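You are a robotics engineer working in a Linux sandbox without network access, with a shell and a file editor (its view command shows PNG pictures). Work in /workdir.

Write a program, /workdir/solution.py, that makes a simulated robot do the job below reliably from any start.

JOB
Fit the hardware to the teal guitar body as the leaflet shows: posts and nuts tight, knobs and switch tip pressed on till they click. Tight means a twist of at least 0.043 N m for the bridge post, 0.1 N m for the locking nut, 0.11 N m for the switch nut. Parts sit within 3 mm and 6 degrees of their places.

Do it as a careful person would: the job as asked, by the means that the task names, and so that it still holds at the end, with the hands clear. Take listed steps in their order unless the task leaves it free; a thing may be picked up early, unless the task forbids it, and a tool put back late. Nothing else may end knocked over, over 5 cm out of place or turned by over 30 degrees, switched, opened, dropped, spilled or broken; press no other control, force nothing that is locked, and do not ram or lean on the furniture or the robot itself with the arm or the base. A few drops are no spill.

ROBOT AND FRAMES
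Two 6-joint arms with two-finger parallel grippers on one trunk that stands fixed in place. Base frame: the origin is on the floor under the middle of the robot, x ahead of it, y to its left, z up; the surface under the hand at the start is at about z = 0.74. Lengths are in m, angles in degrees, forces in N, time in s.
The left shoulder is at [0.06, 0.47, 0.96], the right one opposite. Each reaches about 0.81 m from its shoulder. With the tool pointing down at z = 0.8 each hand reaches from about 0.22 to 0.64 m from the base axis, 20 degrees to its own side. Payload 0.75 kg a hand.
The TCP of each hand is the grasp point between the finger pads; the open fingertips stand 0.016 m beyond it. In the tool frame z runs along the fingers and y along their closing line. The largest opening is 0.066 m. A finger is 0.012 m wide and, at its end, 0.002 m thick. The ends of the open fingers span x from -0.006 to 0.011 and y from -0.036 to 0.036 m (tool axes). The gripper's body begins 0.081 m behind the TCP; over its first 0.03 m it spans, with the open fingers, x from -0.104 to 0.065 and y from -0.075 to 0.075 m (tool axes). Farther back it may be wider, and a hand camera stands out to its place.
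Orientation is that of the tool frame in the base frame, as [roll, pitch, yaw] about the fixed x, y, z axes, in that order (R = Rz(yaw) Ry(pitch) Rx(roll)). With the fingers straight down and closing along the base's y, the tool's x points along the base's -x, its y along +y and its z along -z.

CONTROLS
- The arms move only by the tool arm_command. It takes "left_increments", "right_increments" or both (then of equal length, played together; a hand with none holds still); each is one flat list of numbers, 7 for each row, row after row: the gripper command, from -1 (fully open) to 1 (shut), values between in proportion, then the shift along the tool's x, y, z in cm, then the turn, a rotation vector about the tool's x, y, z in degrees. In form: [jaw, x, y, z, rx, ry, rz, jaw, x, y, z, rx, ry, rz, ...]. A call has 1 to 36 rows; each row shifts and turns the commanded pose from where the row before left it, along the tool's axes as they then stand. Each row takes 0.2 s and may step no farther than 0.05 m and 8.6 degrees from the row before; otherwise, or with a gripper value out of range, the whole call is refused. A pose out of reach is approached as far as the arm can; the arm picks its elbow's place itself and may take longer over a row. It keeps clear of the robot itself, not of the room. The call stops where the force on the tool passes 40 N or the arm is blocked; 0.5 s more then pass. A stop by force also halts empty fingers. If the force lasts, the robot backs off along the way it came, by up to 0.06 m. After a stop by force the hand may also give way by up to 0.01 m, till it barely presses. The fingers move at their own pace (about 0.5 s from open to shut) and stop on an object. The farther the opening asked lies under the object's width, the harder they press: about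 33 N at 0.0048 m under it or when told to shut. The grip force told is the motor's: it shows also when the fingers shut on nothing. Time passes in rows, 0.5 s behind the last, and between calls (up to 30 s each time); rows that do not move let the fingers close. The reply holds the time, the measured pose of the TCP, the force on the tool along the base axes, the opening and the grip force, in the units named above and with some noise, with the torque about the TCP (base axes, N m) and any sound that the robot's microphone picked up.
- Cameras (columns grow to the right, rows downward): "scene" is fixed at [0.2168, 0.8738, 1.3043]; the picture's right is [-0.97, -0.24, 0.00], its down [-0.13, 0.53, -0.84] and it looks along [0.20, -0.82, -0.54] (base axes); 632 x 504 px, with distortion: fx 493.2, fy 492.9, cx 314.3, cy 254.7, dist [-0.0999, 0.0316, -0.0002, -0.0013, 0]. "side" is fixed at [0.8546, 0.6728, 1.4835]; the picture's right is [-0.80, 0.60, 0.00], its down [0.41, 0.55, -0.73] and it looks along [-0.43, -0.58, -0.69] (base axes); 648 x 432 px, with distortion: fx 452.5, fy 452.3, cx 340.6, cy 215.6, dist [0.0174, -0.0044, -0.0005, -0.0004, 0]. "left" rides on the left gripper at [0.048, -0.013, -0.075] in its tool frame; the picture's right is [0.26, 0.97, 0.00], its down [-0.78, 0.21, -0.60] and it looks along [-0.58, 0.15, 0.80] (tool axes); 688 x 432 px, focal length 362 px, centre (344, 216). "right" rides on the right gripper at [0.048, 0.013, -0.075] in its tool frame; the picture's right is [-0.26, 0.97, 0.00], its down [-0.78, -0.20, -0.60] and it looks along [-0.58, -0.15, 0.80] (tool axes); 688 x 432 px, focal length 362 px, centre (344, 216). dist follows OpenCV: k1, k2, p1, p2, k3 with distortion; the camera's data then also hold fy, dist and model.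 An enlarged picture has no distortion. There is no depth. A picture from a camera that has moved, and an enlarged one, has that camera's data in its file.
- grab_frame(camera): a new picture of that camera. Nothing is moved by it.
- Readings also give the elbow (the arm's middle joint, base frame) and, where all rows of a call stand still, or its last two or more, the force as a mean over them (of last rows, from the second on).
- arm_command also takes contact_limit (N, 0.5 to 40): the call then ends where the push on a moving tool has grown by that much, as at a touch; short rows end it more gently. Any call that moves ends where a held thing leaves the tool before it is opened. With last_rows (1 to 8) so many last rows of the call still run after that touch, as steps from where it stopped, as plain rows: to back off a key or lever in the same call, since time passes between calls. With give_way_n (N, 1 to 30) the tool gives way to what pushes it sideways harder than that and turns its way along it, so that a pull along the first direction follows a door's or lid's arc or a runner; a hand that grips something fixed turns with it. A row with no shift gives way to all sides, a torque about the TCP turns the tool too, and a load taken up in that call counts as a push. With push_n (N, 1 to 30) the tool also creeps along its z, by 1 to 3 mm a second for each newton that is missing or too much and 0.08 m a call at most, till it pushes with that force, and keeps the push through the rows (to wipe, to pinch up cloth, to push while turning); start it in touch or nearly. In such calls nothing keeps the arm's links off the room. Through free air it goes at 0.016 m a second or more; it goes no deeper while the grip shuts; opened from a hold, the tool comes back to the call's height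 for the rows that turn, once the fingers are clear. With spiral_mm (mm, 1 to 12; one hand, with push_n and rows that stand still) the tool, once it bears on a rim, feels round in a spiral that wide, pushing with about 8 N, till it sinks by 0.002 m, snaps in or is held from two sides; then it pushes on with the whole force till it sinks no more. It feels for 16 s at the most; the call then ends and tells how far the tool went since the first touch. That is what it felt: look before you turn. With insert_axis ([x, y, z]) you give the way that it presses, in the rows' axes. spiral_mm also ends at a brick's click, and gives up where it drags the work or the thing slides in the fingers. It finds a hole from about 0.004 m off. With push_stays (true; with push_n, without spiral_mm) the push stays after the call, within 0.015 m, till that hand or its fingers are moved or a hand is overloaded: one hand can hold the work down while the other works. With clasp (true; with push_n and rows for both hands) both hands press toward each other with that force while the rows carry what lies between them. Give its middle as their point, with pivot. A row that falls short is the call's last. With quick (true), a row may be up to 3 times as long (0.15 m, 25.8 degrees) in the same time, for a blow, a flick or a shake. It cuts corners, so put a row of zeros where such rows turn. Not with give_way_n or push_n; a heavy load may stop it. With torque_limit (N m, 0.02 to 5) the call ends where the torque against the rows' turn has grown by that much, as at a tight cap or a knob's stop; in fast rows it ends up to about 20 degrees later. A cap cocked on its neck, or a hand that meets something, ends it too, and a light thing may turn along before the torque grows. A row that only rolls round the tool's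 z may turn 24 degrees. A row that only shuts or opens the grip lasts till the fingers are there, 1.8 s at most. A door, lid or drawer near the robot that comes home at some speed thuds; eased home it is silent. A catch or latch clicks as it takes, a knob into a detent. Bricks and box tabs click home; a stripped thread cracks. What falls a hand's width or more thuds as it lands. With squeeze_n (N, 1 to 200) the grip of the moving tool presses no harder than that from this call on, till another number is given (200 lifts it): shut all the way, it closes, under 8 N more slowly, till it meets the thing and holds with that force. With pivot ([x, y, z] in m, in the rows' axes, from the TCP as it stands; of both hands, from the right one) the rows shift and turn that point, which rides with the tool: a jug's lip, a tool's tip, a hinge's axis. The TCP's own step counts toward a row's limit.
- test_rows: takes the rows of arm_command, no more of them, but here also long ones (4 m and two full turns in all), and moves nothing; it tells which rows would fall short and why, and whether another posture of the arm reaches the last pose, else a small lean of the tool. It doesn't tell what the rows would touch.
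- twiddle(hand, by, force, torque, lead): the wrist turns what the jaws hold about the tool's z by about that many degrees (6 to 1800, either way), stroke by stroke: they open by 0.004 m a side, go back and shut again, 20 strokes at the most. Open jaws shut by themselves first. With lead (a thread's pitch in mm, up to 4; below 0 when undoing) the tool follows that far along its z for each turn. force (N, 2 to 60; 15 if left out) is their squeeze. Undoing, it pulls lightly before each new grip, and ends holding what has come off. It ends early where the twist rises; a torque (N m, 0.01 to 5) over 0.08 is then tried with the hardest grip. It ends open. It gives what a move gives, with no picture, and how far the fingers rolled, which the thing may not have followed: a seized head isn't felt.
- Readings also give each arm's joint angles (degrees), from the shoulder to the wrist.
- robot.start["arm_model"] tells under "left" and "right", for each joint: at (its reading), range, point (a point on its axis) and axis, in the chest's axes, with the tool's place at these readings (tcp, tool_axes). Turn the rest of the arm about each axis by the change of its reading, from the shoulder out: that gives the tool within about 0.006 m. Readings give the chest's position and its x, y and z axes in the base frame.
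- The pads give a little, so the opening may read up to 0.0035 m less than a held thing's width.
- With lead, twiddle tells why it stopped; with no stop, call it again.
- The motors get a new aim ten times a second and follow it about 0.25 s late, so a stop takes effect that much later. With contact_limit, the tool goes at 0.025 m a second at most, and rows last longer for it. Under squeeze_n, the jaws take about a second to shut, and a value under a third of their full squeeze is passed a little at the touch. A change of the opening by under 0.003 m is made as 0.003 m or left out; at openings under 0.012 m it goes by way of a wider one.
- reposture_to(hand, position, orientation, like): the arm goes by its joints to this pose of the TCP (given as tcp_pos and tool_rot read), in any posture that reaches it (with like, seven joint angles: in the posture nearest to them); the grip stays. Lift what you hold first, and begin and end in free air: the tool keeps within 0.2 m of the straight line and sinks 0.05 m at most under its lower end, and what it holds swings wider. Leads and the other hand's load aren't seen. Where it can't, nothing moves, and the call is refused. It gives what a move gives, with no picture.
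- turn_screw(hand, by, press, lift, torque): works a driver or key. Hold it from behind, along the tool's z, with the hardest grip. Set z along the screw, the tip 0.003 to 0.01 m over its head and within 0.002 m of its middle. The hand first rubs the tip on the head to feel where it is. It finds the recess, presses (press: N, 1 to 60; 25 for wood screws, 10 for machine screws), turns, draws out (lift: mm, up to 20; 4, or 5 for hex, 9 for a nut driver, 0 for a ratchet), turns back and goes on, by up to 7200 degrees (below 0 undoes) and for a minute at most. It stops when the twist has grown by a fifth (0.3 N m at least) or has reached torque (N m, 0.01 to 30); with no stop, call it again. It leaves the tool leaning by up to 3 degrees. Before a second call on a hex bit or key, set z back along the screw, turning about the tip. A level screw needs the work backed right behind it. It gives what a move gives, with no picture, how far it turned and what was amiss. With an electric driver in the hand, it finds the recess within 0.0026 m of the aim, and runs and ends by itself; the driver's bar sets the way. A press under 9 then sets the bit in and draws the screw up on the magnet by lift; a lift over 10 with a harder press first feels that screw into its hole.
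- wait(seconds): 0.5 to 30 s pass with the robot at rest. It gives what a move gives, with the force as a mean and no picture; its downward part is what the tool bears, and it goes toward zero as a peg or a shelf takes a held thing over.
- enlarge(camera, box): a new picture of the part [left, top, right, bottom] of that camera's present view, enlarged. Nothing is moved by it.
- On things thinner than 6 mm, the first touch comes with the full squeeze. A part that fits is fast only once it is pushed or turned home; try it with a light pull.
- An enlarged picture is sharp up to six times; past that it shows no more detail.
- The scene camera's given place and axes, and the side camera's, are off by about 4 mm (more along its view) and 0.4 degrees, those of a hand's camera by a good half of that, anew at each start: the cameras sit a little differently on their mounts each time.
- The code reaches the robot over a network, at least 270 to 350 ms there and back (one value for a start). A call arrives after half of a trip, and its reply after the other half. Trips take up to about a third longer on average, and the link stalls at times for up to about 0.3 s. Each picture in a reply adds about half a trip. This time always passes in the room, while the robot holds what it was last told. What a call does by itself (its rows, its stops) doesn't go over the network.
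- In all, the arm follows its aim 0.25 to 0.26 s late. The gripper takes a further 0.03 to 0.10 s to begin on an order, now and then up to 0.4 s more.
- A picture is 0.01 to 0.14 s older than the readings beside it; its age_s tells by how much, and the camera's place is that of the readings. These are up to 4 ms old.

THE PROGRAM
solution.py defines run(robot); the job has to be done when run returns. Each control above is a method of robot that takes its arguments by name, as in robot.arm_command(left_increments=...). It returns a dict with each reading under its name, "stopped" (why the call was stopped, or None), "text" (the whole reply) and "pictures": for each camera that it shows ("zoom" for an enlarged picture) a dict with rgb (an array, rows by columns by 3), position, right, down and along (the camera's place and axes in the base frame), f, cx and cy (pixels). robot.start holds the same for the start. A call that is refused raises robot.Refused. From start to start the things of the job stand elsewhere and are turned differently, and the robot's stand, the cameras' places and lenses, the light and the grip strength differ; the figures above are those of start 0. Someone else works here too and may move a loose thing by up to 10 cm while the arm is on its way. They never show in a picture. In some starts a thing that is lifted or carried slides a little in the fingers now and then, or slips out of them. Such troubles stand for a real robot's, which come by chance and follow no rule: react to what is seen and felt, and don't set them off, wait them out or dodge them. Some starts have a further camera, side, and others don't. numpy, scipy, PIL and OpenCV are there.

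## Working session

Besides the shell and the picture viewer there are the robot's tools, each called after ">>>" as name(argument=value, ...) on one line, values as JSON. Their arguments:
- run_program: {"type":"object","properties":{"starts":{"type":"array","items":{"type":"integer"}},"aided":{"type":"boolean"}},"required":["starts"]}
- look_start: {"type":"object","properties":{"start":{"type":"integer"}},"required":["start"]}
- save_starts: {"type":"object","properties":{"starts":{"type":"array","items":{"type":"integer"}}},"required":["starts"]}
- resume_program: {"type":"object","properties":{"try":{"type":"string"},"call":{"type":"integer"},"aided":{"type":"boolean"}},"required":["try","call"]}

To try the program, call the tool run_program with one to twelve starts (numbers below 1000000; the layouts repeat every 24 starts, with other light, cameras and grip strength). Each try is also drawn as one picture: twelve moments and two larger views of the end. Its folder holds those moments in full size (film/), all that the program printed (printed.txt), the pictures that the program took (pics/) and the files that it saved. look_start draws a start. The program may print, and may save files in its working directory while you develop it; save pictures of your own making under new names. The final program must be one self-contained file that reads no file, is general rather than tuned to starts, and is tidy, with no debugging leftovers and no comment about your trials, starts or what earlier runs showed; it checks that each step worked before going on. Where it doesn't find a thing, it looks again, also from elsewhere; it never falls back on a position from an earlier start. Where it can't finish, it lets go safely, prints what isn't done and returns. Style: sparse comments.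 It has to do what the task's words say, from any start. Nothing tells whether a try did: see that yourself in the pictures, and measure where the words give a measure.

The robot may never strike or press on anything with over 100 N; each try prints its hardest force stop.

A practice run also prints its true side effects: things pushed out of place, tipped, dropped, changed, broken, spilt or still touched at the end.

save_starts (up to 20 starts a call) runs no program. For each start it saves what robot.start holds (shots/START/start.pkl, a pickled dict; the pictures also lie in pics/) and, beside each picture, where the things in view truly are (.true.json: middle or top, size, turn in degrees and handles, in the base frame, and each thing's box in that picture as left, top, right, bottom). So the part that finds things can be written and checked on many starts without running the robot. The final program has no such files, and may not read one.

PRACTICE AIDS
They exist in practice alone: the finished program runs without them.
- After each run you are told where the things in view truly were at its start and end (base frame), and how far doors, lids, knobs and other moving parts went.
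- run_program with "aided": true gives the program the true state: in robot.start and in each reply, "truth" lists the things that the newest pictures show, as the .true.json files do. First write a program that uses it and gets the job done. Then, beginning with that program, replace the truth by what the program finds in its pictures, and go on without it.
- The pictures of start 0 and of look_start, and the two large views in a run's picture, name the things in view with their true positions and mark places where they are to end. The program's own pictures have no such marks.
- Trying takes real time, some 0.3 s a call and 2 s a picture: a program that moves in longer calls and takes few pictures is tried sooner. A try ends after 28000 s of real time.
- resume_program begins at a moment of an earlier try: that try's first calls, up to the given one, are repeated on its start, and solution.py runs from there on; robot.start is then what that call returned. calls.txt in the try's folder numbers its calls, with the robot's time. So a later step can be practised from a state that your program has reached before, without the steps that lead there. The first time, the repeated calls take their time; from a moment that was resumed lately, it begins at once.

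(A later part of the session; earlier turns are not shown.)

```bash
cd /workdir; grep -v nudge runs/023_start16/out.txt | cut -c1-200 | sed -n '184,300p' | grep -vE "open 0.0|height_of"
```

```text
[261 533s]       set_yaw 3s  miss [-0.56 -0.63  0.25] turn [ 0.05 -0.05  0.28]
[265 538s]       home 5s  miss [0.34 0.08 1.25]
[268 542s]       sink 4s 0.001197 
[268 542s]     put 17s [-0.4  -0.96  0.  ] 
[272 554s]     start_thread 13s True 
[273 556s]     let_go 1s  
[274 558s]       best_stroke 0s (left, P[ 0.   3.3 21.3] tilt 180.0 yaw -90.0, 285) 
[275 567s]       travel 8s  left q[ 41.  40.  69.   2.  71. 132.] open 29.6 sq 0
[280 573s]       home 6s  miss [-0.88  0.82 -0.67]
[281 575s]       gripped [-1.74  0.98 -1.82] open 15.2 sq 14
[283 591s]       stroke 0 h 6.85 done 285 total 285 lag [-0.45 -2.39 -0.31  0.16  0.12 -0.7 ] tq -0.051 [ 3.9 -4.5 -3.6] at [-0.4   0.5  10.01]
[289 605s]       home 3s  miss [ 1.34 -0.    0.95]
[290 607s]       gripped [ 0.61  0.77 -0.07] open 15.2 sq 14
[292 621s]       stroke 1 h 5.91 done 285 total 570 lag [ 0.03 -1.85 -0.95  0.4   0.41 -0.72] tq -0.101 [ 3.7 -2.3 -4.4] at [-1.28  0.56  8.36]
[297 634s]       home 2s  miss [ 1.1   0.71 -0.44]
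[298 636s]       gripped [ 0.21  0.23 -0.42] open 15.2 sq 15
[300 653s]       stroke 2 h 5.06 done 285 total 855 lag [-0.01 -2.08 -0.64  0.19 -0.27 -0.57] tq -0.058 [ 3.3 -4.1 -1.7] at [-1.36  0.7   8.72]
[306 667s]       home 3s  miss [ 0.9   1.06 -0.34]
[307 669s]       gripped [ 0.04  0.38 -0.09] open 14.8 sq 14
[309 683s]       stroke 3 h 4.05 done 285 total 1139 lag [ 0.01 -1.81 -0.88  0.11  0.35 -0.88] tq -0.100 [ 5.9 -4.5 -2.3] at [0.2  0.26 8.28]
[314 696s]       home 2s  miss [ 1.51  0.07 -0.34]
[315 698s]       gripped [ 0.48  0.34 -1.98] open 14.8 sq 14
[317 714s]       stroke 4 h 3.04 done 285 total 1424 lag [-0.48 -2.26 -0.36  0.2  -0.33 -0.91] tq -0.090 [ 4.7 -3.6 -2.4] at [-0.59  0.56  5.98]
[322 727s]       home 2s  miss [ 0.9  -0.73 -0.14]
[323 729s]       gripped [-0.08 -0.52 -0.5 ] open 14.8 sq 14
[324 731s]    >> arm_command stopped in row 5 (left hand): the torque grew by the amount asked; the commanded pose is now the measured one
[325 732s]       stroke 5 h 2.67 done 29 total 1453 lag [-0.2  -1.22 -0.75 -0.2   0.03 -0.34] tq -0.048 [-1.5  1.3 -0.4] at [-1.19  0.24  7.44]
[330 739s]       home 3s  miss [ 0.31 -0.52  1.47]
[331 741s]       gripped [-0.5   0.09  0.1 ] open 15.2 sq 15
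[332 753s]    >> arm_command stopped in row 36 (left hand): the torque grew by the amount asked; the commanded pose is now the measured one
[333 754s]       stroke 6 h 3.24 done 253 total 1706 lag [-0.06 -1.24 -0.44 -0.15 -0.1  -0.21] tq -0.150 [-0.4  0.4 -0.7] at [-2.4   0.28  5.49]
[339 768s]       home 3s  miss [0.45 0.2  0.36]
[341 771s]       test 15 15 lag [-0.38 -0.31 -0.95 -0.09  0.06 -0.52] tq -0.060 0.060 [-4.6  3.6  2.6] open 15.2 sq 15
[342 772s]       test 15 30 lag [-0.46 -0.48 -0.7  -0.05 -0.2  -0.4 ] tq -0.090 0.090 [-4.6  3.5  1.7] open 14.8 sq 14
[343 774s]       test 15 45 lag [-0.46 -0.52 -0.58 -0.05 -0.4  -0.41] tq -0.130 0.130 [-6.   4.8  2.6] open 15.2 sq 14
[344 775s]       test 15 60 lag [-0.32 -0.51 -0.63 -0.12 -0.31 -0.61] tq -0.100 0.100 [-4.7  3.7  3.1] open 15.2 sq 14
[345 777s]       test 15 75 lag [ 0.29 -0.56 -0.52 -0.12 -0.36 -0.47] tq -0.160 0.160 [-5.8  4.2  2.2] open 14.8 sq 14
[346 778s]       test 15 90 lag [ 0.19 -0.42 -0.83  0.   -0.03 -0.42] tq -0.100 0.100 [-2.7  3.7  1.9] open 15.2 sq 15
[347 780s]       test 15 105 lag [ 0.2  -0.39 -0.87  0.08 -0.03 -0.75] tq -0.089 0.090 [-3.8  4.3  2.6] open 14.8 sq 14
[347 780s]       stroke 7 h 2.58 done 105 total 1811 lag [ 0.2  -0.39 -0.87  0.08 -0.03 -0.75] tq -0.089 [-3.8  4.3  2.6] at [-0.56  0.65  6.21]
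[351 788s]       home 2s  miss [0.38 0.5  0.4 ]
[353 791s]       test 22 15 lag [-0.39 -0.54 -0.31 -0.39 -0.69 -0.58] tq -0.160 0.160 [-7.8  5.   6.4] open 14.8 sq 24
[354 792s]       test 22 30 lag [-0.51 -0.5  -0.48 -0.43 -0.45 -0.21] tq -0.110 0.110 [-7.   3.7  4.6] open 14.8 sq 24
[355 794s]       test 22 45 lag [-0.68 -0.56 -0.39 -0.5  -0.53 -0.74] tq -0.209 0.210 [-7.   3.4  4.6] open 14.4 sq 24
[356 795s]       test 22 60 lag [-0.85 -0.49 -0.51 -0.56 -0.83 -0.58] tq -0.131 0.130 [-10.7   5.1   6. ] open 14.4 sq 23
[357 797s]       test 22 75 lag [-0.94 -0.36 -0.76 -0.63 -1.01 -0.77] tq -0.231 0.230 [-11.   7.  10.] open 14.1 sq 24
[358 798s]       test 22 90 lag [-0.95 -0.42 -0.76 -0.63 -1.78 -0.48] tq -0.151 0.150 [-15.4  10.    8.7] open 12.2 sq 24
[359 800s]       test 22 105 lag [-0.9  -0.3  -1.   -0.18 -1.9  -0.73] tq -0.100 0.100 [-17.1  11.4  11.7] open 9.2 sq 24
[359 800s]       stroke 8 h 2.95 done 105 total 1916 lag [-0.9  -0.3  -1.   -0.18 -1.9  -0.73] tq -0.100 [-17.1  11.4  11.7] at [-9.82  2.93  6.44]
[363 808s]       home 2s  miss [-0.23 -0.79  0.5 ]
[365 810s]       test 33 15 lag [-0.42 -0.47 -0.38 -0.13 -0.17 -0.68] tq -0.120 0.120 [-6.9  4.2  4.1] open 14.8 sq 24
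[366 812s]       test 33 30 lag [-0.37 -0.43 -0.44 -0.28 -0.21 -0.22] tq -0.130 0.130 [-5.6  4.4  3.8] open 14.8 sq 24
[367 813s]       test 33 45 lag [-0.29 -0.54 -0.42 -0.32 -0.22 -0.51] tq -0.190 0.190 [-6.3  3.   3.7] open 14.4 sq 24
[368 815s]       test 33 60 lag [ 0.35 -0.56 -0.37 -0.22 -0.25 -0.4 ] tq -0.090 0.090 [-6.2  5.8  4.7] open 14.8 sq 24
[369 816s]       test 33 75 lag [ 0.32 -0.6  -0.38 -0.08 -0.21 -0.37] tq -0.110 0.110 [-3.1  2.7  4.4] open 14.4 sq 23
[370 818s]       test 33 90 lag [ 0.34 -0.62 -0.31 -0.07 -0.27 -0.56] tq -0.200 0.200 [-6.2  6.5  5.1] open 14.8 sq 24
[371 819s]       test 33 105 lag [ 0.32 -0.59 -0.43 -0.08 -0.12 -0.6 ] tq -0.110 0.110 [-5.2  5.1  3.9] open 14.8 sq 24
[371 819s]       stroke 9 h 2.95 done 105 total 2020 lag [ 0.32 -0.59 -0.43 -0.08 -0.12 -0.6 ] tq -0.110 [-5.2  5.1  3.9] at [ 1.48 -0.17  6.24]
[374 826s]       home 0s  miss [-1.91 -1.65 -0.44]
[376 828s]    >> arm_command stopped in row 1 (left hand): the held thing left the tool; the commanded pose is now the measured one
[383 838s]       stroke 10 h 2.95 done 105 total 2125 lag [ 0.25  0.03 -0.67 -0.24  0.29 -0.21] tq -0.080 [-2.   0.7  4.1] at [ 2.42 -4.01 11.7 ]
[385 842s]     screw 287s  
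[385 842s]   set_down 318s  
[385 842s] fit_part 340s  
[386 846s] travel 3s  left q[  5. -10.  95.  -0.  85.  -0.] open 30.0 sq 0
[387 847s] travel 1s  right q[  5. -10.  95.   0.  85.  -0.] open 32.2 sq 0
```

```bash
cd /workdir; grep -v nudge runs/023_start7/out.txt | cut -c1-190 | grep -vE "open 0.0|travel|set_yaw|gripped|let_go|0s  miss" | sed -n 1,215p
```

```text
[4 8s] ===== POSTS
[4 8s]   plan 0s (left, P[372.5 372.7 757.5] tilt 88.8 yaw 32.9, P[-8.5  0.  20.7] tilt 127.5 yaw 180.0, Place(P[439.3 404.  751.4] tilt 52.0 yaw 0.0), 3.651) bridge post
[6 13s]     spot 0s (P[371.8 373.4 757.5] tilt 88.8 yaw 31.9, 0.4) s0 was P[372.5 372.7 757.5] tilt 88.8 yaw 32.9
[6 13s]   pick TROUBLE the bridge post is not where it was
[9 19s]   recover 6s  
[15 35s]     examine 16s  
[15 35s]   search 16s  
[15 35s]   plan 0s (left, P[372.5 372.5 757.7] tilt 89.8 yaw 33.4, P[-9.8  0.  19.5] tilt 120.0 yaw 180.0, Place(P[408.  343.3 751.4] tilt 52.0 yaw 90.0), 3.813) bridge post
[17 43s]     spot 0s (P[373.1 371.2 757.7] tilt 89.8 yaw 33.1, 0.439) s4 was P[372.5 372.5 757.7] tilt 89.8 yaw 33.4
[22 52s]     home 6s  miss [0.23 0.5  0.8 ]
[25 55s]     check_load 0s 0.6072 s5 grip [ 9.64  0.17 -0.1 ] axis [-0.87  0.   -0.49] q[  5.  31. 105.  18.  69.  28.] open 14.5 sq 33
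[25 55s]   pick 20s  
[26 60s]       aim_by 4s [0. 0. 0.] s5
[27 60s]       check_load 0s 0.6523 s6 grip [ 9.97  0.13 -0.62] axis [-0.87  0.   -0.49] q[ 22.  26. 114. -11.  45. 122.] open 14.5 sq 33
[30 65s]       home 3s  miss [-0.01  0.2  -0.38]
[31 66s]       sink 1s 0.002134 
[31 66s]     put 11s [0. 0. 0.] 
[34 72s]     spot 0s (P[412.3 339.3 751.4] tilt 52.0 yaw 89.5, 0.1435) s7 was P[408.  343.3 751.4] tilt 52.0 yaw 90.0
[34 72s]   set_down 16s  
[40 84s]     examine 13s  
[40 84s]   search 13s  
[40 84s]   plan 0s (left, P[409.8 344.2 751.9] tilt 56.1 yaw 61.1, P[-3.7  0.  23.1] tilt 150.0 yaw 180.0, Place(P[523.1  73.  784.1] tilt 0.0 yaw -0.4), 2.404) bridge post
[42 93s]     spot 0s (P[409.9 344.2 751.8] tilt 56.1 yaw 61.2, 0.5081) s11 was P[409.8 344.2 751.9] tilt 56.1 yaw 61.1
[47 102s]     home 6s  miss [ 0.24 -0.33  0.09]
[50 105s]     check_load 0s 0.7361 s12 grip [5.84 0.23 4.76] axis [-0.5  -0.   -0.87] q[  5.  29. 108.  28.  58.  49.] open 14.3 sq 33
[50 105s]   pick 21s  
[52 110s]       aim_by 5s [0.37 0.07 0.  ] s13
[53 110s]       check_load 0s 0.8315 s14 grip [5.95 0.22 4.56] axis [-0.5  -0.   -0.87] q[ 49.  52.  56. -31.  61.  79.] open 14.3 sq 33
[59 120s]       home 7s  miss [-0.47 -0.27 -0.3 ]
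[61 122s]       sink 3s 0.0003739 
[61 122s]     put 18s [0.37 0.07 0.  ] 
[64 130s]     start_thread 8s True 
[66 136s]       best_stroke 0s (left, P[-0.5 -0.1 24.8] tilt 165.0 yaw -165.0, 120) 
[68 142s]       height_of 0s (0.003425, 0.7597) s15
[72 149s]       home 7s  miss [ 0.82 -0.99 -0.46]
[74 158s]       stroke 0 h 3.42 done 120 total 120 lag [-0.44 -0.71 -1.57  0.25  0.37 -0.07] tq -0.045 [-9.   5.2 -2.2] at [-0.08  0.12  9.3 ]
[77 164s]       height_of 0s (0.002947, 0.7652) s16
[79 168s]       home 4s  miss [ 1.2  -0.11 -0.18]
[81 177s]       stroke 1 h 2.95 done 120 total 240 lag [-0.47 -1.09 -0.52  0.32 -0.44 -0.23] tq -0.040 [-0.6  0.7  2.3] at [ 0.12  0.68 10.01]
[84 183s]       height_of 0s (0.002998, 0.7783) s17
[85 186s]       home 2s  miss [ 3.2  -2.62  1.69]
[87 194s]       stroke 2 h 3.00 done 120 total 361 lag [-0.36 -0.92 -0.53  0.17 -1.23 -0.48] tq -0.004 [-13.8   9.6   3.8] at [1.35 3.06 9.2 ]
[90 200s]       height_of 0s (0.002994, 0.7613) s18
[92 204s]       home 4s  miss [ 1.08 -0.87  2.  ]
[94 212s]       stroke 3 h 2.99 done 120 total 481 lag [-0.26 -0.93 -1.33  0.32 -0.16 -0.12] tq -0.070 [-10.4   7.    0.2] at [0.94 2.76 7.39]
[97 219s]       height_of 0s (0.002667, 0.6848) s19
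[98 221s]       home 2s  miss [ 1.98 -0.71  0.6 ]
[100 230s]       stroke 4 h 2.67 done 120 total 601 lag [-0.39 -0.94 -1.55  0.36 -0.03 -0.25] tq -0.007 [-10.3   8.4  -0.1] at [ 0.82  2.46 10.92]
[103 236s]       height_of 0s (0.002218, 0.6837) s20
[107 243s]       home 7s  miss [0.43 0.45 0.41]
[109 253s]       stroke 5 h 2.22 done 120 total 721 lag [-0.38 -1.87 -0.18  0.52 -0.49 -0.52] tq -0.030 [-8.   5.4 -4.1] at [0.23 1.56 7.23]
[112 259s]       height_of 0s (0.001862, 0.6636) s21
[115 264s]       home 5s  miss [ 0.32  0.53 -0.06]
[117 272s]       stroke 6 h 1.86 done 120 total 841 lag [-0.42 -1.64 -0.36  0.49 -0.18 -0.49] tq -0.064 [-8.2  6.3 -0.4] at [0.19 1.   7.84]
[120 279s]       height_of 0s (0.001807, 0.5738) s22
[121 282s]       home 2s  miss [ 0.87 -0.95 -0.3 ]
[123 289s]       stroke 7 h 1.81 done 120 total 961 lag [-0.37 -1.8   0.27  0.38 -1.32 -0.39] tq -0.015 [-11.8   9.2  -0.7] at [0.03 1.39 9.69]
[126 295s]       height_of 0s (0.0007012, 0.2247) s23
[128 299s]       home 4s  miss [ 2.3  -0.44  2.99]
[130 309s]       stroke 8 h 1.81 done 120 total 1081 lag [-0.41 -1.87  0.49  0.17 -1.38 -0.35] tq -0.034 [-10.8   7.5   0.4] at [-0.09  1.76  6.75]
[133 315s]       height_of 0s (3.842e-05, 0.1852) s24
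[137 322s]       home 7s  miss [ 0.11 -0.46  0.1 ]
[139 330s]       stroke 9 h 1.81 done 120 total 1201 lag [-0.39 -1.92  0.52  0.23 -1.13 -0.46] tq -0.032 [-9.6  7.3  1.1] at [-0.48 -0.01  8.02]
[142 336s]       height_of 0s (-0.0006647, 0.1782) s25
[144 340s]       home 4s  miss [ 0.95 -1.69  2.6 ]
[146 348s]    >> arm_command stopped in row 14 (left hand): the torque grew by the amount asked; the commanded pose is now the measured one
[147 349s]       stroke 10 h 1.81 done 97 total 1299 lag [ 0.05 -2.18  0.21 -0.11 -0.34  0.18] tq 0.071 [ 2.2 -2.2 -1.7] at [-0.47 -0.12  8.83]
[150 355s]       height_of 0s (-0.000557, 0.1478) s26
[152 359s]       home 4s  miss [ 0.82  0.92 -1.72]
[154 362s]    >> arm_command stopped in row 2 (left hand): the torque grew by the amount asked; the commanded pose is now the measured one
[155 363s]       stroke 11 h 1.81 done 2 total 1301 lag [ 0.03 -2.35  0.08 -0.03 -0.45 -0.13] tq -0.008 [ 3.  -2.4 -1.4] at [-1.73  0.29  9.67]
[158 366s]       height_of 0s (-0.0008428, 0.1689) s27
[160 370s]       home 4s  miss [ 1.39 -1.76  2.18]
[162 373s]       test 15 15 lag [-0.46 -2.96 -0.12 -0.35 -0.24 -0.15] tq -0.062 0.080 [ 7.  -8.1 -2.7] open 14.9 sq 13
[163 375s]       test 15 30 lag [-0.48 -2.7  -0.53 -0.16 -0.02 -0.48] tq -0.021 0.040 [ 5.4 -6.5 -2.6] open 14.7 sq 13
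[164 376s]       test 15 45 lag [-0.61 -2.65 -0.48  0.31 -0.21 -0.81] tq -0.061 0.080 [ 6.  -6.1 -1.9] open 14.7 sq 13
[165 378s]       test 15 60 lag [-0.51 -1.41 -0.65 -0.09 -0.47 -0.25] tq -0.077 0.090 [-5.   3.6 -2.8] open 14.7 sq 13
[166 380s]       test 15 75 lag [-0.52 -0.85 -1.61 -0.02  0.22 -0.32] tq -0.069 0.090 [-5.9  4.7 -2.3] open 14.7 sq 13
[167 381s]       test 15 90 lag [-0.57 -1.16 -0.92  0.14 -0.38 -0.44] tq -0.094 0.100 [-5.9  3.1 -1.8] open 14.7 sq 12
[168 382s]       test 15 105 lag [-0.79 -1.17 -0.81  0.47 -0.43 -0.46] tq -0.089 0.100 [-8.5  4.7 -1.8] open 14.7 sq 13
[168 382s]       stroke 12 h 1.81 done 105 total 1406 lag [-0.79 -1.17 -0.81  0.47 -0.43 -0.46] tq -0.089 [-8.5  4.7 -1.8] at [-0.49 -1.73 10.47]
[171 388s]       height_of 0s (-0.0008413, 0.1204) s28
[174 394s]       home 5s  miss [ 0.31 -0.06 -0.22]
[176 397s]       test 22 15 lag [-0.42 -2.82 -0.14  0.21 -0.33 -0.5 ] tq -0.180 0.200 [ 6.5 -7.4 -2.6] open 14.5 sq 23
[177 398s]       test 22 30 lag [-0.3  -2.69 -0.28 -0.2  -0.22 -0.42] tq -0.089 0.120 [ 6.5 -6.7 -1.3] open 14.5 sq 22
[178 400s]       test 22 45 lag [-0.28 -2.67 -0.26 -0.19 -0.07 -0.08] tq -0.110 0.120 [ 3.7 -3.8 -1.2] open 14.7 sq 22
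[179 402s]       test 22 60 lag [-0.48 -1.39 -0.7   0.48 -0.4  -0.84] tq -0.131 0.130 [-3.7  1.9 -1.4] open 14.5 sq 22
[180 404s]    >> arm_command stopped in row 3 (left hand): the held thing left the tool; the commanded pose is now the measured one
[181 405s]       test 22 75 lag [ 0.01 -2.17 -0.33 -0.15 -0.27 -0.13] tq -0.025 0.030 [ 2.7 -1.7 -2.2] open 2.7 sq 20
[182 406s]       test 22 90 lag [-0.49 -0.73 -1.24  0.21  0.13 -0.26] tq -0.066 0.080 [-6.4  4.3 -0.1] open 2.9 sq 21
[183 408s]       test 22 105 lag [-0.55 -1.02 -0.66  0.32 -0.47 -0.64] tq -0.055 0.070 [-9.4  4.9  0.7] open 2.7 sq 20
[183 408s]       stroke 13 h 1.81 done 105 total 1511 lag [-0.55 -1.02 -0.66  0.32 -0.47 -0.64] tq -0.055 [-9.4  4.9  0.7] at [-0.28 -1.07 14.77]
[186 414s]       height_of 0s (-0.0006802, 0.1877) s29
[189 419s]       home 6s  miss [ 0.38  0.77 -1.62]
[191 422s]       test 33 15 lag [-0.37 -2.96 -0.01  0.07 -0.38 -0.89] tq -0.149 0.210 [ 7.3 -6.6 -3.5] open 14.5 sq 33
[192 424s]       test 33 30 lag [-0.31 -2.61 -0.57 -0.18 -0.16 -0.61] tq -0.160 0.170 [ 6.7 -7.5 -3.4] open 14.3 sq 33
[193 425s]       test 33 45 lag [-0.38 -2.74 -0.19  0.23 -0.58 -0.58] tq -0.158 0.180 [ 6.2 -6.6 -4.2] open 14.5 sq 33
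[194 427s]       test 33 60 lag [-0.31 -1.41 -1.12  0.18  0.31 -0.66] tq -0.140 0.140 [ 0.3 -0.7 -0.7] open 14.3 sq 33
[195 428s]       test 33 75 lag [-0.21 -1.18 -1.55 -0.02  0.26 -0.26] tq -0.118 0.150 [-5.2  3.  -4.7] open 14.5 sq 34
[196 430s]       test 33 90 lag [-0.27 -1.08 -1.61  0.53  0.21 -0.6 ] tq -0.165 0.180 [-5.4  3.9 -3.9] open 14.3 sq 33
[197 431s]       test 33 105 lag [-0.28 -1.15 -1.45  0.56  0.13 -0.42] tq -0.077 0.120 [-6.9  5.2 -3.8] open 14.5 sq 33
[197 431s]       stroke 14 h 1.81 done 105 total 1616 lag [-0.28 -1.15 -1.45  0.56  0.13 -0.42] tq -0.077 [-6.9  5.2 -3.8] at [-0.59  3.53  9.6 ]
[200 438s]       height_of 0s (0.0009788, 0.1442) s30
[202 442s]       home 4s  miss [ 0.89 -1.48  3.  ]
[204 445s]       test 33 15 lag [-0.52 -2.82  0.1  -0.07 -0.37 -0.69] tq -0.138 0.170 [ 6.2 -7.5  0.2] open 14.5 sq 33
[205 446s]       test 33 30 lag [-0.49 -2.78  0.1  -0.22 -0.46 -0.57] tq -0.170 0.190 [ 6. -7. -1.] open 14.3 sq 33
[206 448s]       test 33 45 lag [-0.59 -2.6  -0.21  0.13 -0.16 -0.58] tq -0.171 0.200 [ 7.5 -7.5  0. ] open 14.5 sq 33
[207 449s]       test 33 60 lag [-0.48 -1.28 -0.84 -0.24 -0.1  -0.5 ] tq -0.132 0.150 [-0.8 -0.7  0.6] open 14.3 sq 33
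[208 451s]       test 33 75 lag [-0.55 -0.86 -1.65  0.11  0.17 -0.63] tq -0.197 0.200 [-6.6  4.  -0.4] open 14.5 sq 33
[209 452s]       test 33 90 lag [-0.61 -0.93 -1.4   0.44 -0.17 -0.94] tq -0.165 0.190 [-8.5  3.9 -0.8] open 14.3 sq 33
[210 454s]       test 33 105 lag [-0.72 -1.07 -1.12  0.49 -0.23 -0.76] tq -0.164 0.180 [-7.6  5.3  0.8] open 14.5 sq 33
[210 454s]       stroke 15 h 1.81 done 105 total 1721 lag [-0.72 -1.07 -1.12  0.49 -0.23 -0.76] tq -0.164 [-7.6  5.3  0.8] at [-0.45 -0.38  8.07]
[212 458s]     screw 326s  
[212 458s]   set_down 353s  
[212 458s] fit_part 451s  
[212 458s] ===== POSTS
[212 458s]   plan 0s (left, P[563.1 385.9 757.9] tilt 88.5 yaw 134.7, P[12.3  0.   9.9] tilt 105.0 yaw 180.0, Place(P[518.1 402.1 751.4] tilt 52.0 yaw -135.0), 3.196) bridge post
[214 469s]     spot 0s (P[552.9 381.3 757.9] tilt 88.5 yaw 136.0, 0.2883) s31 was P[563.1 385.9 757.9] tilt 88.5 yaw 134.7
[214 469s]   pick TROUBLE the bridge post is not where it was
[217 475s]   recover 6s  
[223 488s]     examine 12s  
[223 488s]   search 12s  
[223 488s]   plan 0s (left, P[555.4 378.8 758.2] tilt 88.9 yaw 135.5, P[12.3  0.   9.9] tilt 105.0 yaw 180.0, Place(P[518.1 402.1 751.4] tilt 52.0 yaw -135.0), 3.329) bridge post
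[225 498s]     spot 0s (P[555.8 378.5 758.2] tilt 88.9 yaw 136.1, 0.5559) s35 was P[555.4 378.8 758.2] tilt 88.9 yaw 135.5
[230 507s]     home 6s  miss [ 0.32 -0.09  0.64]
[233 510s]     check_load 0s 0.6603 s36 grip [-8.53  0.27 -3.25] axis [ 0.98  0.   -0.22] q[ 13.  52.  58.  -7.  82. 153.] open 14.3 sq 33
[233 510s]   pick 22s  
[234 515s]       aim_by 5s [0. 0. 0.] s36
[235 515s]       check_load 0s 0.7658 s37 grip [-8.62  0.28 -3.05] axis [ 0.97  0.   -0.23] q[ 1. 48. 73. 17. 78. 41.] open 14.3 sq 33
[239 522s]       home 4s  miss [ 1.22 -0.12  0.76]
[240 523s]       sink 1s 0.001654 
[240 523s]     put 13s [0. 0. 0.] 
[243 528s]     spot 0s (P[517.1 401.8 751.4] tilt 52.0 yaw 44.5, 0.3848) s38 was P[518.1 402.1 751.4] tilt 52.0 yaw 45.0
[243 528s]   set_down 18s  
[249 544s]     examine 16s  
[249 544s]   search 16s  
[249 544s]   plan 0s (left, P[518.  402.2 751.9] tilt 56.2 yaw -137.5, P[-0.2  0.  23.6] tilt 165.0 yaw 180.0, Place(P[449.1  73.5 784.1] tilt 0.0 yaw -0.4), 1.305) bridge post
[251 548s]     spot 0s (P[517.8 402.5 751.9] tilt 56.2 yaw -136.6, 0.6162) s42 was P[518.  402.2 751.9] tilt 56.2 yaw -137.5
[257 559s]     home 8s  miss [-0.2   0.97 -0.52]
[260 562s]     check_load 0s 0.7923 s43 grip [2.89 0.29 6.7 ] axis [-0.26 -0.01 -0.96] q[ 26.  31. 112. -67.  42. -55.] open 14.3 sq 33
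[260 562s]   pick 18s  
[262 570s]       aim_by 8s [-0.18  0.89  0.  ] s44
[263 570s]       check_load 0s 0.7803 s45 grip [2.86 0.26 6.6 ] axis [-0.27 -0.   -0.96] q[ 51.  51.  55. -16.  76. 102.] open 14.3 sq 33
[273 585s]       sink 3s -0.0004303 
[273 585s]     put 23s [-0.18  0.89  0.  ] 
[276 596s]     start_thread 11s True 
[278 601s]       best_stroke 0s (left, P[ 0.   3.3 24.4] tilt 180.0 yaw -90.0, 300) 
[281 611s]       height_of 0s (0.003109, 0.8244) s46
[286 619s]       home 8s  miss [ 0.45 -0.27  0.21]
[289 636s]       stroke 0 h 3.11 done 300 total 300 lag [ 0.22 -2.14 -1.09  0.12  0.45 -0.47] tq -0.050 [ 2.6 -1.4 -6.3] at [ 0.55 -0.62 10.95]
[293 648s]       height_of 0s (0.002369, 0.8247) s47
[296 653s]       home 5s  miss [0.5  0.19 0.61]
[299 666s]       stroke 1 h 2.37 done 300 total 600 lag [-0.32 -2.33 -0.43 -0.01  0.12 -0.27] tq -0.041 [ 4.9 -6.  -4.6] at [-0.54  0.41  7.76]
[303 678s]       height_of 0s (0.001778, 0.8014) s48
[306 683s]       home 5s  miss [-0.29  0.33 -0.13]
[309 702s]       stroke 2 h 1.78 done 300 total 900 lag [-0.35 -2.42  0.18  0.12 -0.15 -0.26] tq -0.040 [ 4.8 -4.9 -4. ] at [ 0.91 -0.65  9.17]
[313 714s]       height_of 0s (0.0007471, 0.8103) s49
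[314 716s]       home 2s  miss [ 1.87  0.58 -0.28]
[317 734s]       stroke 3 h 0.75 done 300 total 1200 lag [-0.2  -2.37 -0.16 -0.07 -0.12 -0.23] tq -0.070 [ 3.  -5.  -5.2] at [ 0.39 -0.43  7.42]
[321 746s]       height_of 0s (-0.0004791, 0.8266) s50
[323 749s]       home 4s  miss [ 0.51 -0.26  0.44]
[325 753s]    >> arm_command stopped in row 3 (left hand): the torque grew by the amount asked; the commanded pose is now the measured one
[326 754s]       stroke 4 h -0.48 done 18 total 1218 lag [-0.09 -1.49 -0.43 -0.02  0.01 -0.11] tq 0.010 [-0.9 -1.   0. ] at [0.62 0.68 6.91]
[329 758s]       height_of 0s (-3.286e-05, 0.7912) s51
[330 760s]       home 2s  miss [ 1.58 -1.31  2.13]
[332 764s]    >> arm_command stopped in row 3 (left hand): the torque grew by the amount asked; the commanded pose is now the measured one
[333 765s]       stroke 5 h -0.03 done 15 total 1233 lag [ 0.03 -1.49 -0.62 -0.05  0.05  0.2 ] tq -0.000 [-0.8  0.1  0.1] at [1.44 3.9  5.98]
[336 768s]       height_of 0s (-0.0002603, 0.815) s52
[338 772s]       home 4s  miss [ 1.47 -0.78  1.66]
[340 776s]       test 15 15 lag [ 0.01 -0.64 -1.01  0.21  0.28 -0.33] tq -0.069 0.070 [-2.5  3.6 -0.2] open 14.7 sq 16
[341 778s]       test 15 30 lag [ 0.1  -0.71 -0.92  0.2   0.38 -0.64] tq -0.139 0.140 [-3.8  3.7 -0.2] open 14.7 sq 16
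[342 779s]       test 15 45 lag [ 0.19 -0.75 -0.77  0.47  0.52 -0.78] tq -0.159 0.160 [-1.4  2.2  0.1] open 14.7 sq 16
[343 781s]       test 15 60 lag [ 0.35 -0.76 -0.75  0.1   0.91 -0.34] tq -0.127 0.130 [0.2 0.8 1. ] open 13.9 sq 13
[344 783s]       test 15 75 lag [ 0.98 -0.83 -0.59  0.37  1.41 -0.37] tq -0.157 0.160 [ 3.6 -0.6  0.6] open 12.2 sq 13
[345 786s]    >> arm_command stopped in row 3 (left hand): the held thing left the tool; the commanded pose is now the measured one
[346 787s]    >> reposture_to stopped (left hand): the held thing left the tool; the commanded pose is now the measured one
[347 789s]       stroke 6 h -0.26 done 104 total 1337 lag [ 1.26 -0.6  -0.63  0.4   0.91 -0.28] tq -0.039 [3.1 2.2 1.6] at [11.27  4.95  7.62]
[350 795s]       height_of 0s (-0.0001277, 0.2959) s53
[352 799s]       home 4s  miss [ 1.26 -1.03  2.59]
[354 802s]       test 22 15 lag [-0.18 -0.84 -0.44 -0.07 -0.35 -0.3 ] tq -0.150 0.150 [-1.2  2.3  4.1] open 14.5 sq 21
[355 804s]       test 22 30 lag [ 0.56 -0.79 -0.56  0.05 -0.13 -0.34] tq -0.180 0.180 [-0.9  1.7  1.5] open 14.7 sq 21
[356 805s]       test 22 45 lag [ 0.54 -0.86 -0.38  0.04 -0.11 -0.23] tq -0.140 0.140 [-3.1  4.   1.9] open 14.5 sq 20
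[357 807s]       test 22 60 lag [ 0.53 -0.59 -0.94  0.    0.68 -0.43] tq -0.170 0.170 [-1.9  2.4  1.4] open 14.7 sq 21
[358 808s]       test 22 75 lag [ 0.39 -0.57 -1.   -0.13  0.72 -0.5 ] tq -0.170 0.170 [-2.7  2.3  1.7] open 14.5 sq 21
[359 810s]       test 22 90 lag [ 0.23 -0.89 -0.33 -0.12 -0.12 -0.42] tq -0.190 0.190 [-3.7  2.6  3.2] open 14.7 sq 21
[360 811s]       test 22 105 lag [ 0.24 -0.86 -0.4  -0.26 -0.18 -0.23] tq -0.170 0.170 [-2.   2.5  3.4] open 14.5 sq 20
[360 811s]       stroke 7 h -0.26 done 105 total 1443 lag [ 0.24 -0.86 -0.4  -0.26 -0.18 -0.23] tq -0.170 [-2.   2.5  3.4] at [ 0.38 -1.19  5.04]
[363 818s]       height_of 0s (-0.0009302, 0.2429) s54
[366 822s]       home 4s  miss [0.58 0.45 1.  ]
[368 825s]       test 33 15 lag [-0.16 -0.38 -0.83 -0.05  0.29 -0.48] tq -0.200 0.200 [-0.9  0.4  4.7] open 14.3 sq 33
[369 827s]       test 33 30 lag [ 0.59 -0.53 -0.63  0.13  0.23 -0.52] tq -0.180 0.180 [-2.8  2.1  2.3] open 14.5 sq 33
[370 828s]       test 33 45 lag [ 0.69 -0.48 -0.71  0.12  0.51 -0.13] tq -0.200 0.200 [0.8 0.8 1.9] open 14.3 sq 33
[371 830s]       test 33 60 lag [ 0.68 -0.66 -0.38  0.03  0.36 -0.52] tq -0.230 0.230 [0.8 1.3 2.8] open 14.5 sq 33
[372 831s]       test 33 75 lag [ 0.49 -0.91  0.1  -0.02 -0.1  -0.55] tq -0.220 0.220 [-1.8  2.3  3. ] open 14.3 sq 33
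[373 833s]       test 33 90 lag [ 0.44 -0.74 -0.3  -0.15  0.29 -0.53] tq -0.221 0.220 [-0.5 -0.3  5.7] open 14.5 sq 33
[374 834s]       test 33 105 lag [ 0.31 -0.8  -0.2  -0.02  0.05 -0.71] tq -0.200 0.200 [-1.1  0.8  5. ] open 14.3 sq 33
[374 834s]       stroke 8 h -0.26 done 105 total 1547 lag [ 0.31 -0.8  -0.2  -0.02  0.05 -0.71] tq -0.200 [-1.1  0.8  5. ] at [-0.59 -0.84  5.65]
[377 841s]       height_of 0s (-0.001057, 0.2393) s55
[379 844s]       test 33 15 lag [-0.25 -0.5  -0.5  -0.14  0.1  -0.31] tq -0.160 0.160 [-5.2  3.8  6.1] open 14.3 sq 33
[380 846s]       test 33 30 lag [-0.18 -0.55 -0.57 -0.25  0.28 -0.59] tq -0.210 0.210 [-4.4  4.3  5.6] open 14.5 sq 33
[381 847s]       test 33 45 lag [ 0.52 -0.84  0.03 -0.09 -0.26 -0.46] tq -0.240 0.240 [-3.7  4.9  4.4] open 14.3 sq 33
[382 849s]       test 33 60 lag [ 0.52 -0.59 -0.49 -0.14  0.33 -0.33] tq -0.239 0.240 [-0.6  1.8  5.6] open 14.5 sq 33
[383 850s]       test 33 75 lag [ 0.51 -0.83 -0.04 -0.05  0.11 -0.35] tq -0.210 0.210 [-0.9  1.5  5.2] open 14.3 sq 33
[384 852s]       test 33 90 lag [ 0.47 -0.98  0.25 -0.15 -0.33 -0.35] tq -0.130 0.130 [-1.5  2.4  4.4] open 14.5 sq 33
[385 854s]       test 33 105 lag [ 0.44 -0.73 -0.23 -0.21 -0.2  -0.53] tq -0.211 0.210 [-3.3  2.9  5.8] open 14.3 sq 32
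[385 854s]       stroke 9 h -0.26 done 105 total 1652 lag [ 0.44 -0.73 -0.23 -0.21 -0.2  -0.53] tq -0.211 [-3.3  2.9  5.8] at [ 3.2  -1.78  4.95]
[387 859s]     screw 262s  
[387 859s]   set_down 297s  
[387 859s] fit_part 401s  
[387 859s] ===== BRIDGES
[387 859s]   plan 0s (right, P[ 387.8 -414.3  739.2] tilt 0.0 yaw -21.8, P[ 3.3  0.  20.1] tilt 180.0 yaw 180.0, Place(P[324.    0.  740.1] tilt 0.0 yaw 90.0), 1.886) bridge
[390 866s]     spot 0s (P[ 387.5 -414.6  739.5] tilt 0.0 yaw -22.0, 0.777) s56 was P[ 387.8 -414.3  739.2] tilt 0.0 yaw -21.8
[393 872s]     home 3s  miss [ 0.12  0.12 -0.52]
[396 875s]     check_load 0s 0.6741 s57 grip [ 0.59 -0.37  3.51] axis [-0.01 -0.01 -1.  ] q[  9.  18. 124.   0.  35.  33.] open 12.4 sq 33
[396 875s]   pick 16s  
```

```bash
cd /workdir; grep -v nudge runs/023_start4/out.txt | cut -c1-210 | grep -vE "travel|let_go" | sed -n '1,150p'
```

```text
[210 334s] finger guard (array([ 550.91, -351.14,  755.62]), 0)
[210 334s] pickup ring (array([ 326.09, -526.63,  744.05]), 0)
[210 334s] pickup ring (array([ 321.26, -395.14,  744.68]), 0)
[210 334s] pickup (array([ 417.18, -306.83,  753.18]), 0)
[210 334s] pickup (array([ 298.48, -297.11,  753.49]), 0)
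[210 334s] tailpiece (array([ 418.74, -535.49,  747.39]), 0)
[210 334s] bridge (array([ 515.22, -495.22,  744.1 ]), 0)
[210 334s] bridge post (array([360.62, 209.94, 748.31]), 89)
[210 334s] bridge post (array([571.16, 208.84, 748.01]), 89)
[210 334s] spacer (array([257.72, 178.59, 744.15]), 1)
[210 334s] spacer (array([269.13, 361.77, 744.2 ]), 1)
[210 334s] locking nut (array([504.73, 215.15, 746.14]), 1)
[210 334s] locking nut (array([518.16, 374.03, 756.98]), 0)
[210 334s] knob (array([695.04, 334.67, 747.71]), 0)
[210 334s] knob (array([344.35, 294.75, 758.1 ]), 0)
[210 334s] knob (array([465.23, 359.52, 757.57]), 2)
[210 334s] knob (array([383.97, 442.66, 747.18]), 179)
[210 334s] switch tip (array([690.46, 286.29, 745.41]), 90)
[210 334s] switch washer (array([440.68, 259.3 , 759.19]), 0)
[210 334s] switch nut (array([498.68, 258.94, 761.29]), 0)
[210 334s] ===== PICKUPS
[210 334s]   plan 0s (right, P[ 417.2 -306.8  740.2] tilt 0.0 yaw 5.0, P[ 2.   0.  29.7] tilt 172.5 yaw 180.0, Place(P[443.6 -24.9 778.1] tilt 0.0 yaw -0.5), 0.3627) pickup
[213 354s]     spot 0s (P[ 417.3 -307.5  739.5] tilt 0.0 yaw 4.7, 0.6105) s0 was P[ 417.2 -306.8  740.2] tilt 0.0 yaw 5.0
[214 356s]     set_yaw 2s  miss [-0.66 -0.99 -0.07] turn [-0.11  0.13 -0.05]
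[218 362s]     home 6s  miss [ 0.02 -0.25 -0.03]
[221 366s]     check_load 0s 0.7258 s1 grip [ 2.63  0.46 12.84] axis [-0.13  0.   -0.99] q[ 26.  22. 115.  -3.  36.  26.] open 37.4 sq 33
[221 366s]   pick 32s  
[223 371s]       aim_by 5s [0. 0. 0.] s2
[224 371s]       check_load 0s 0.727 s3 grip [ 2.6   0.44 12.9 ] axis [-0.13  0.   -0.99] q[53. 60. 36. -4. 80. 54.] open 37.4 sq 33
[225 374s]       set_yaw 3s  miss [-0.24  0.08  2.65] turn [ 0.33 -0.28 -0.1 ]
[227 376s]       home 3s  miss [0.34 0.86 2.78]
[230 380s]       sink 4s -7.484e-05 
[230 380s]     put 14s [0. 0. 0.] 
[233 385s]     spot 0s (P[443.2 -25.4 777.5] tilt 0.0 yaw -0.1, 0.7043) s4 was P[443.6 -24.9 778.1] tilt 0.0 yaw -0.5
[233 385s]   set_down 19s  
[233 385s] fit_part 51s  
[233 385s] ===== PICKUPS
[233 385s]   plan 0s (right, P[ 298.5 -297.1  740.5] tilt 0.0 yaw 6.8, P[ 4.6  0.  28.9] tilt 172.5 yaw 180.0, Place(P[ 442.8 -122.9  778.1] tilt 0.0 yaw -0.5), 0.1167) pickup
[235 389s]     spot 0s (P[ 298.2 -297.3  739.9] tilt 0.0 yaw 6.8, 0.7157) s5 was P[ 298.5 -297.1  740.5] tilt 0.0 yaw 6.8
[236 392s]     set_yaw 2s  miss [-0.59 -1.27 -0.49] turn [-0.29  0.18 -0.02]
[240 398s]     home 6s  miss [-0.14 -0.1   1.17]
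[243 402s]     check_load 0s 0.6721 s6 grip [-2.12  0.42 11.45] axis [ 0.13  0.   -0.99] q[ 34.  16. 126.   6.  45.  23.] open 37.4 sq 33
[243 402s]   pick 17s  
[245 406s]       aim_by 4s [-0.52 -0.1   0.  ] s7
[246 406s]       check_load 0s 0.7559 s8 grip [-2.17  0.59 11.45] axis [ 0.14 -0.   -0.99] q[44. 59. 36.  7. 90. 44.] open 37.4 sq 33
[247 410s]       set_yaw 4s  miss [-1.72 -0.26  2.72] turn [ 0.01 -0.09 -0.05]
[252 416s]       home 6s  miss [ 0.16 -0.16  0.92]
[256 422s]       sink 5s 0.0001912 
[256 422s]     put 20s [-0.52 -0.1   0.  ] 
[259 426s]     spot 0s (P[ 442.  -123.   777.5] tilt 0.0 yaw -0.5, 0.7128) s9 was P[ 442.2 -123.   778.1] tilt 0.0 yaw -0.5
[259 426s]   set_down 25s  
[259 426s] fit_part 42s  
[259 426s] ===== RINGS
[259 426s]   plan 0s (right, P[ 326.1 -526.6  740.1] tilt 0.0 yaw 14.1, P[ 7.2  0.  18.2] tilt 165.0 yaw 180.0, Place(P[443.2 -25.4 788.5] tilt 0.0 yaw -0.1), 0.4926) pickup ring
[261 431s]     spot 0s (P[ 326.2 -527.4  739.7] tilt 0.0 yaw 13.9, 0.6681) s10 was P[ 326.1 -526.6  740.1] tilt 0.0 yaw 14.1
[262 433s]     set_yaw 2s  miss [-1.55  0.23 -0.96] turn [0.18 0.88 0.12]
[265 437s]     home 4s  miss [0.88 0.21 0.29]
[268 441s]     check_load 0s 0.5994 s11 grip [-0.95  0.51  2.68] axis [ 0.26 -0.   -0.97] q[ -8.  18. 126.  -6.  50. -16.] open 44.9 sq 13
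[268 441s]   pick 15s  
[270 447s]       aim_by 6s [-0.41  0.81  0.  ] s12
[271 447s]       check_load 0s 0.5286 s13 grip [-1.    0.54  2.71] axis [ 0.26 -0.   -0.97] q[  51.   38.   79.  -13.   55. -122.] open 44.9 sq 12
[272 451s]       set_yaw 4s  miss [ 0.92 -1.39  1.73] turn [ 0.17  0.21 -0.08]
[277 458s]       home 6s  miss [-0.29  0.18  2.32]
[279 460s]       sink 2s 0.01331 
[283 466s]       aim_by 2s [-0.17  1.26  0.  ] s14
[284 466s]       check_load 0s 0.5305 s15 grip [-1.09  0.59  2.25] axis [ 0.26 -0.01 -0.96] q[  51.   38.   78.  -12.   55. -122.] open 44.9 sq 13
[285 470s]       set_yaw 4s  miss [0.96 0.72 1.89] turn [ 0.12 -0.43  0.2 ]
[296 484s]       home 14s  miss [-0.03 -0.14 -0.16]
[299 488s]       sink 4s 0.01529 
[303 493s]       aim_by 2s [-0.14  1.01  0.  ] s16
[304 493s]       check_load 0s 0.5479 s17 grip [-1.1   0.61  2.34] axis [ 0.27 -0.01 -0.96] q[  51.   38.   79.  -12.   53. -122.] open 44.9 sq 12
[305 497s]       set_yaw 4s  miss [ 3.29 -0.36  2.88] turn [ 0.06 -0.11 -0.14]
[307 500s]       home 3s  miss [0.17 0.08 0.8 ]
[310 504s]       sink 4s 0.01396 
[314 509s]       aim_by 2s [0.12 0.78 0.  ] s18
[315 509s]       check_load 0s 0.5356 s19 grip [-1.14  0.42  2.7 ] axis [ 0.28 -0.02 -0.96] q[  51.   37.   80.  -13.   53. -122.] open 44.9 sq 13
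[316 514s]       set_yaw 4s  miss [0.8  0.59 0.93] turn [ 0.26 -0.36 -0.15]
[322 521s]       home 8s  miss [ 0.34 -0.01 -0.3 ]
[326 526s]       sink 5s 0.01415 
[330 532s]       aim_by 2s [0.65 1.18 0.  ] s20
[331 532s]       check_load 0s 0.4994 s21 grip [-1.26  0.52  2.12] axis [ 0.3  -0.02 -0.95] q[  52.   34.   84.  -14.   52. -119.] open 44.9 sq 12
[332 536s]       set_yaw 4s  miss [1.64 0.1  1.8 ] turn [ 0.04 -0.26 -0.15]
[341 548s]       home 12s  miss [-0.52 -0.29 -0.37]
[345 553s]       sink 5s 0.01355 
[347 556s]     put TROUBLE the pickup ring does not go onto its place
[347 556s]   set_down TROUBLE the pickup ring does not go onto its place
[349 560s]   recover 4s  
[349 560s]   plan 0s (right, None, P[ 7.5 -0.2 17.1] tilt 162.5 yaw 179.9, Place(P[443.2 -25.4 788.5] tilt 0.0 yaw -0.1), 1.328) pickup ring
[351 562s]       aim_by 2s [1.08 1.49 0.  ] s22
[352 562s]       check_load 0s 0.5368 s23 grip [-1.34  0.61  1.78] axis [ 0.3  -0.02 -0.95] q[  52.   34.   83.  -15.   52. -119.] open 44.9 sq 13
[353 566s]       set_yaw 4s  miss [ 1.25 -0.79  1.45] turn [ 0.01 -0.15 -0.18]
[355 568s]       home 3s  miss [ 0.34 -0.15  0.36]
[357 571s]       sink 2s 0.01494 
[361 576s]       aim_by 2s [0.84 1.32 0.  ] s24
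[362 576s]       check_load 0s 0.5205 s25 grip [-2.16  0.51  2.58] axis [ 0.31 -0.01 -0.95] q[  51.   36.   82.  -14.   50. -121.] open 44.9 sq 12
[363 581s]       set_yaw 4s  miss [0.46 1.57 2.08] turn [ 0.16 -0.1  -0.03]
[367 586s]       home 5s  miss [ 0.28 -0.41  0.04]
[371 591s]       sink 5s 0.01324 
[375 597s]       aim_by 2s [1.26 1.32 0.  ] s26
[376 597s]       check_load 0s 0.5406 s27 grip [-2.18  0.51  2.48] axis [ 0.31 -0.01 -0.95] q[  52.   34.   83.  -16.   51. -118.] open 44.9 sq 12
[377 601s]       set_yaw 4s  miss [0.96 0.42 1.25] turn [ 0.08 -0.16  0.18]
[386 613s]       home 12s  miss [-0.38  0.3   0.24]
[390 618s]       sink 5s 0.0126 
[394 623s]       aim_by 2s [1.19 1.14 0.  ] s28
[395 623s]       check_load 0s 0.5203 s29 grip [-2.34  0.48  2.4 ] axis [ 0.33 -0.02 -0.94] q[  52.   35.   83.  -16.   52. -118.] open 44.9 sq 13
[396 627s]       set_yaw 4s  miss [ 2.08 -1.4   1.08] turn [ 0.15 -0.08  0.12]
[400 633s]       home 5s  miss [1.14 0.66 2.78]
[403 636s]       sink 4s 0.01192 
[407 642s]       aim_by 2s [1.12 1.06 0.  ] s30
[408 642s]       check_load 0s 0.5262 s31 grip [-2.32  0.42  2.64] axis [ 0.34 -0.02 -0.94] q[  53.   35.   85.  -18.   49. -116.] open 44.9 sq 12
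[409 646s]       set_yaw 4s  miss [1.69 0.01 1.93] turn [ 0.11 -0.2  -0.15]
[414 653s]       home 6s  miss [ 0.02 -0.42 -0.41]
[419 659s]       sink 6s 0.01312 
[421 662s]     put TROUBLE the pickup ring does not go onto its place
[421 662s]   set_down TROUBLE the pickup ring does not go onto its place
[423 666s]   recover 4s  
[423 666s]   plan 0s (right, None, P[ 7.4 -0.1 17.6] tilt 160.1 yaw 180.0, Place(P[443.2 -25.4 788.5] tilt 0.0 yaw -0.1), 0.4852) pickup ring
[425 668s]       aim_by 2s [1.08 1.   0.  ] s32
[426 668s]       check_load 0s 0.5385 s33 grip [-2.5   0.37  2.35] axis [ 0.38 -0.   -0.92] q[  53.   34.   85.  -18.   50. -116.] open 44.9 sq 13
[427 672s]       set_yaw 4s  miss [0.48 0.44 2.72] turn [ 0.03 -0.39  0.07]
[434 681s]       home 9s  miss [ 0.15 -0.49 -0.48]
[438 686s]       sink 5s 0.0136 
[442 692s]       aim_by 2s [1.21 0.97 0.  ] s34
[443 692s]       check_load 0s 0.5491 s35 grip [-2.68  0.47  2.14] axis [ 0.39  0.   -0.92] q[  54.   34.   85.  -22.   49. -113.] open 44.9 sq 13
[444 696s]       set_yaw 4s  miss [2.13 1.72 1.43] turn [-0.09 -0.54 -0.1 ]
[452 707s]       home 10s  miss [ 0.12 -0.15  0.33]
[457 713s]       sink 7s 0.0002176 
[457 713s]     put 47s [1.21 0.97 0.  ] 
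[460 718s]     spot 0s (P[444.1 -24.5 788.6] tilt 0.0 yaw -179.4, 0.3886) s36 was P[444.4 -24.4 788.5] tilt 0.0 yaw 179.9
[460 718s]   set_down 52s  
[476 746s]   search 28s  
[476 746s] fit_part 319s  
[476 746s] ===== RINGS
[476 746s]   plan 0s (right, P[ 321.3 -395.1  740.7] tilt 0.0 yaw 62.9, P[ 5.3  0.  19. ] tilt 172.5 yaw 180.0, Place(P[ 442.  -123.   788.5] tilt 0.0 yaw -0.5), 0.3114) pickup ring
[478 756s]     spot 0s (P[ 321.4 -395.9  740.1] tilt 0.0 yaw 62.8, 0.6424) s45 was P[ 321.3 -395.1  740.7] tilt 0.0 yaw 62.9
[479 759s]     set_yaw 2s  miss [-1.06 -1.81  0.15] turn [-0.37  0.08 -0.05]
[483 764s]     home 6s  miss [1.16 0.36 1.25]
[486 768s]     check_load 0s 0.5569 s46 grip [-0.74  0.47  2.38] axis [ 0.13  0.   -0.99] q[ 20.  14. 132.  -6.  39. -37.] open 44.9 sq 13
[486 768s]   pick 23s  
[488 773s]       aim_by 5s [ 0.18 -0.35  0.  ] s47
[489 773s]       check_load 0s 0.5486 s48 grip [-0.85  0.19  3.01] axis [ 0.14  0.   -0.99] q[44. 59. 36.  7. 89. 44.] open 44.9 sq 13
[490 777s]       set_yaw 4s  miss [-1.57  0.87  0.39] turn [-0.14  0.2  -0.08]
[493 781s]       home 4s  miss [-0.21 -0.06  0.14]
[498 788s]       sink 7s 6.225e-05 
[498 788s]     put 20s [ 0.18 -0.35  0.  ] 
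[501 792s]     spot 0s (P[ 443.  -123.5  788.8] tilt 0.0 yaw -0.8, 0.3765) s49 was P[ 442.1 -123.4  788.5] tilt 0.0 yaw -0.5
[501 792s]   set_down 24s  
[591 949s]   search TROUBLE the pickup ring is nowhere to be seen
[591 949s]   recover 0s  
[607 1003s] Traceback (most recent call last):
```

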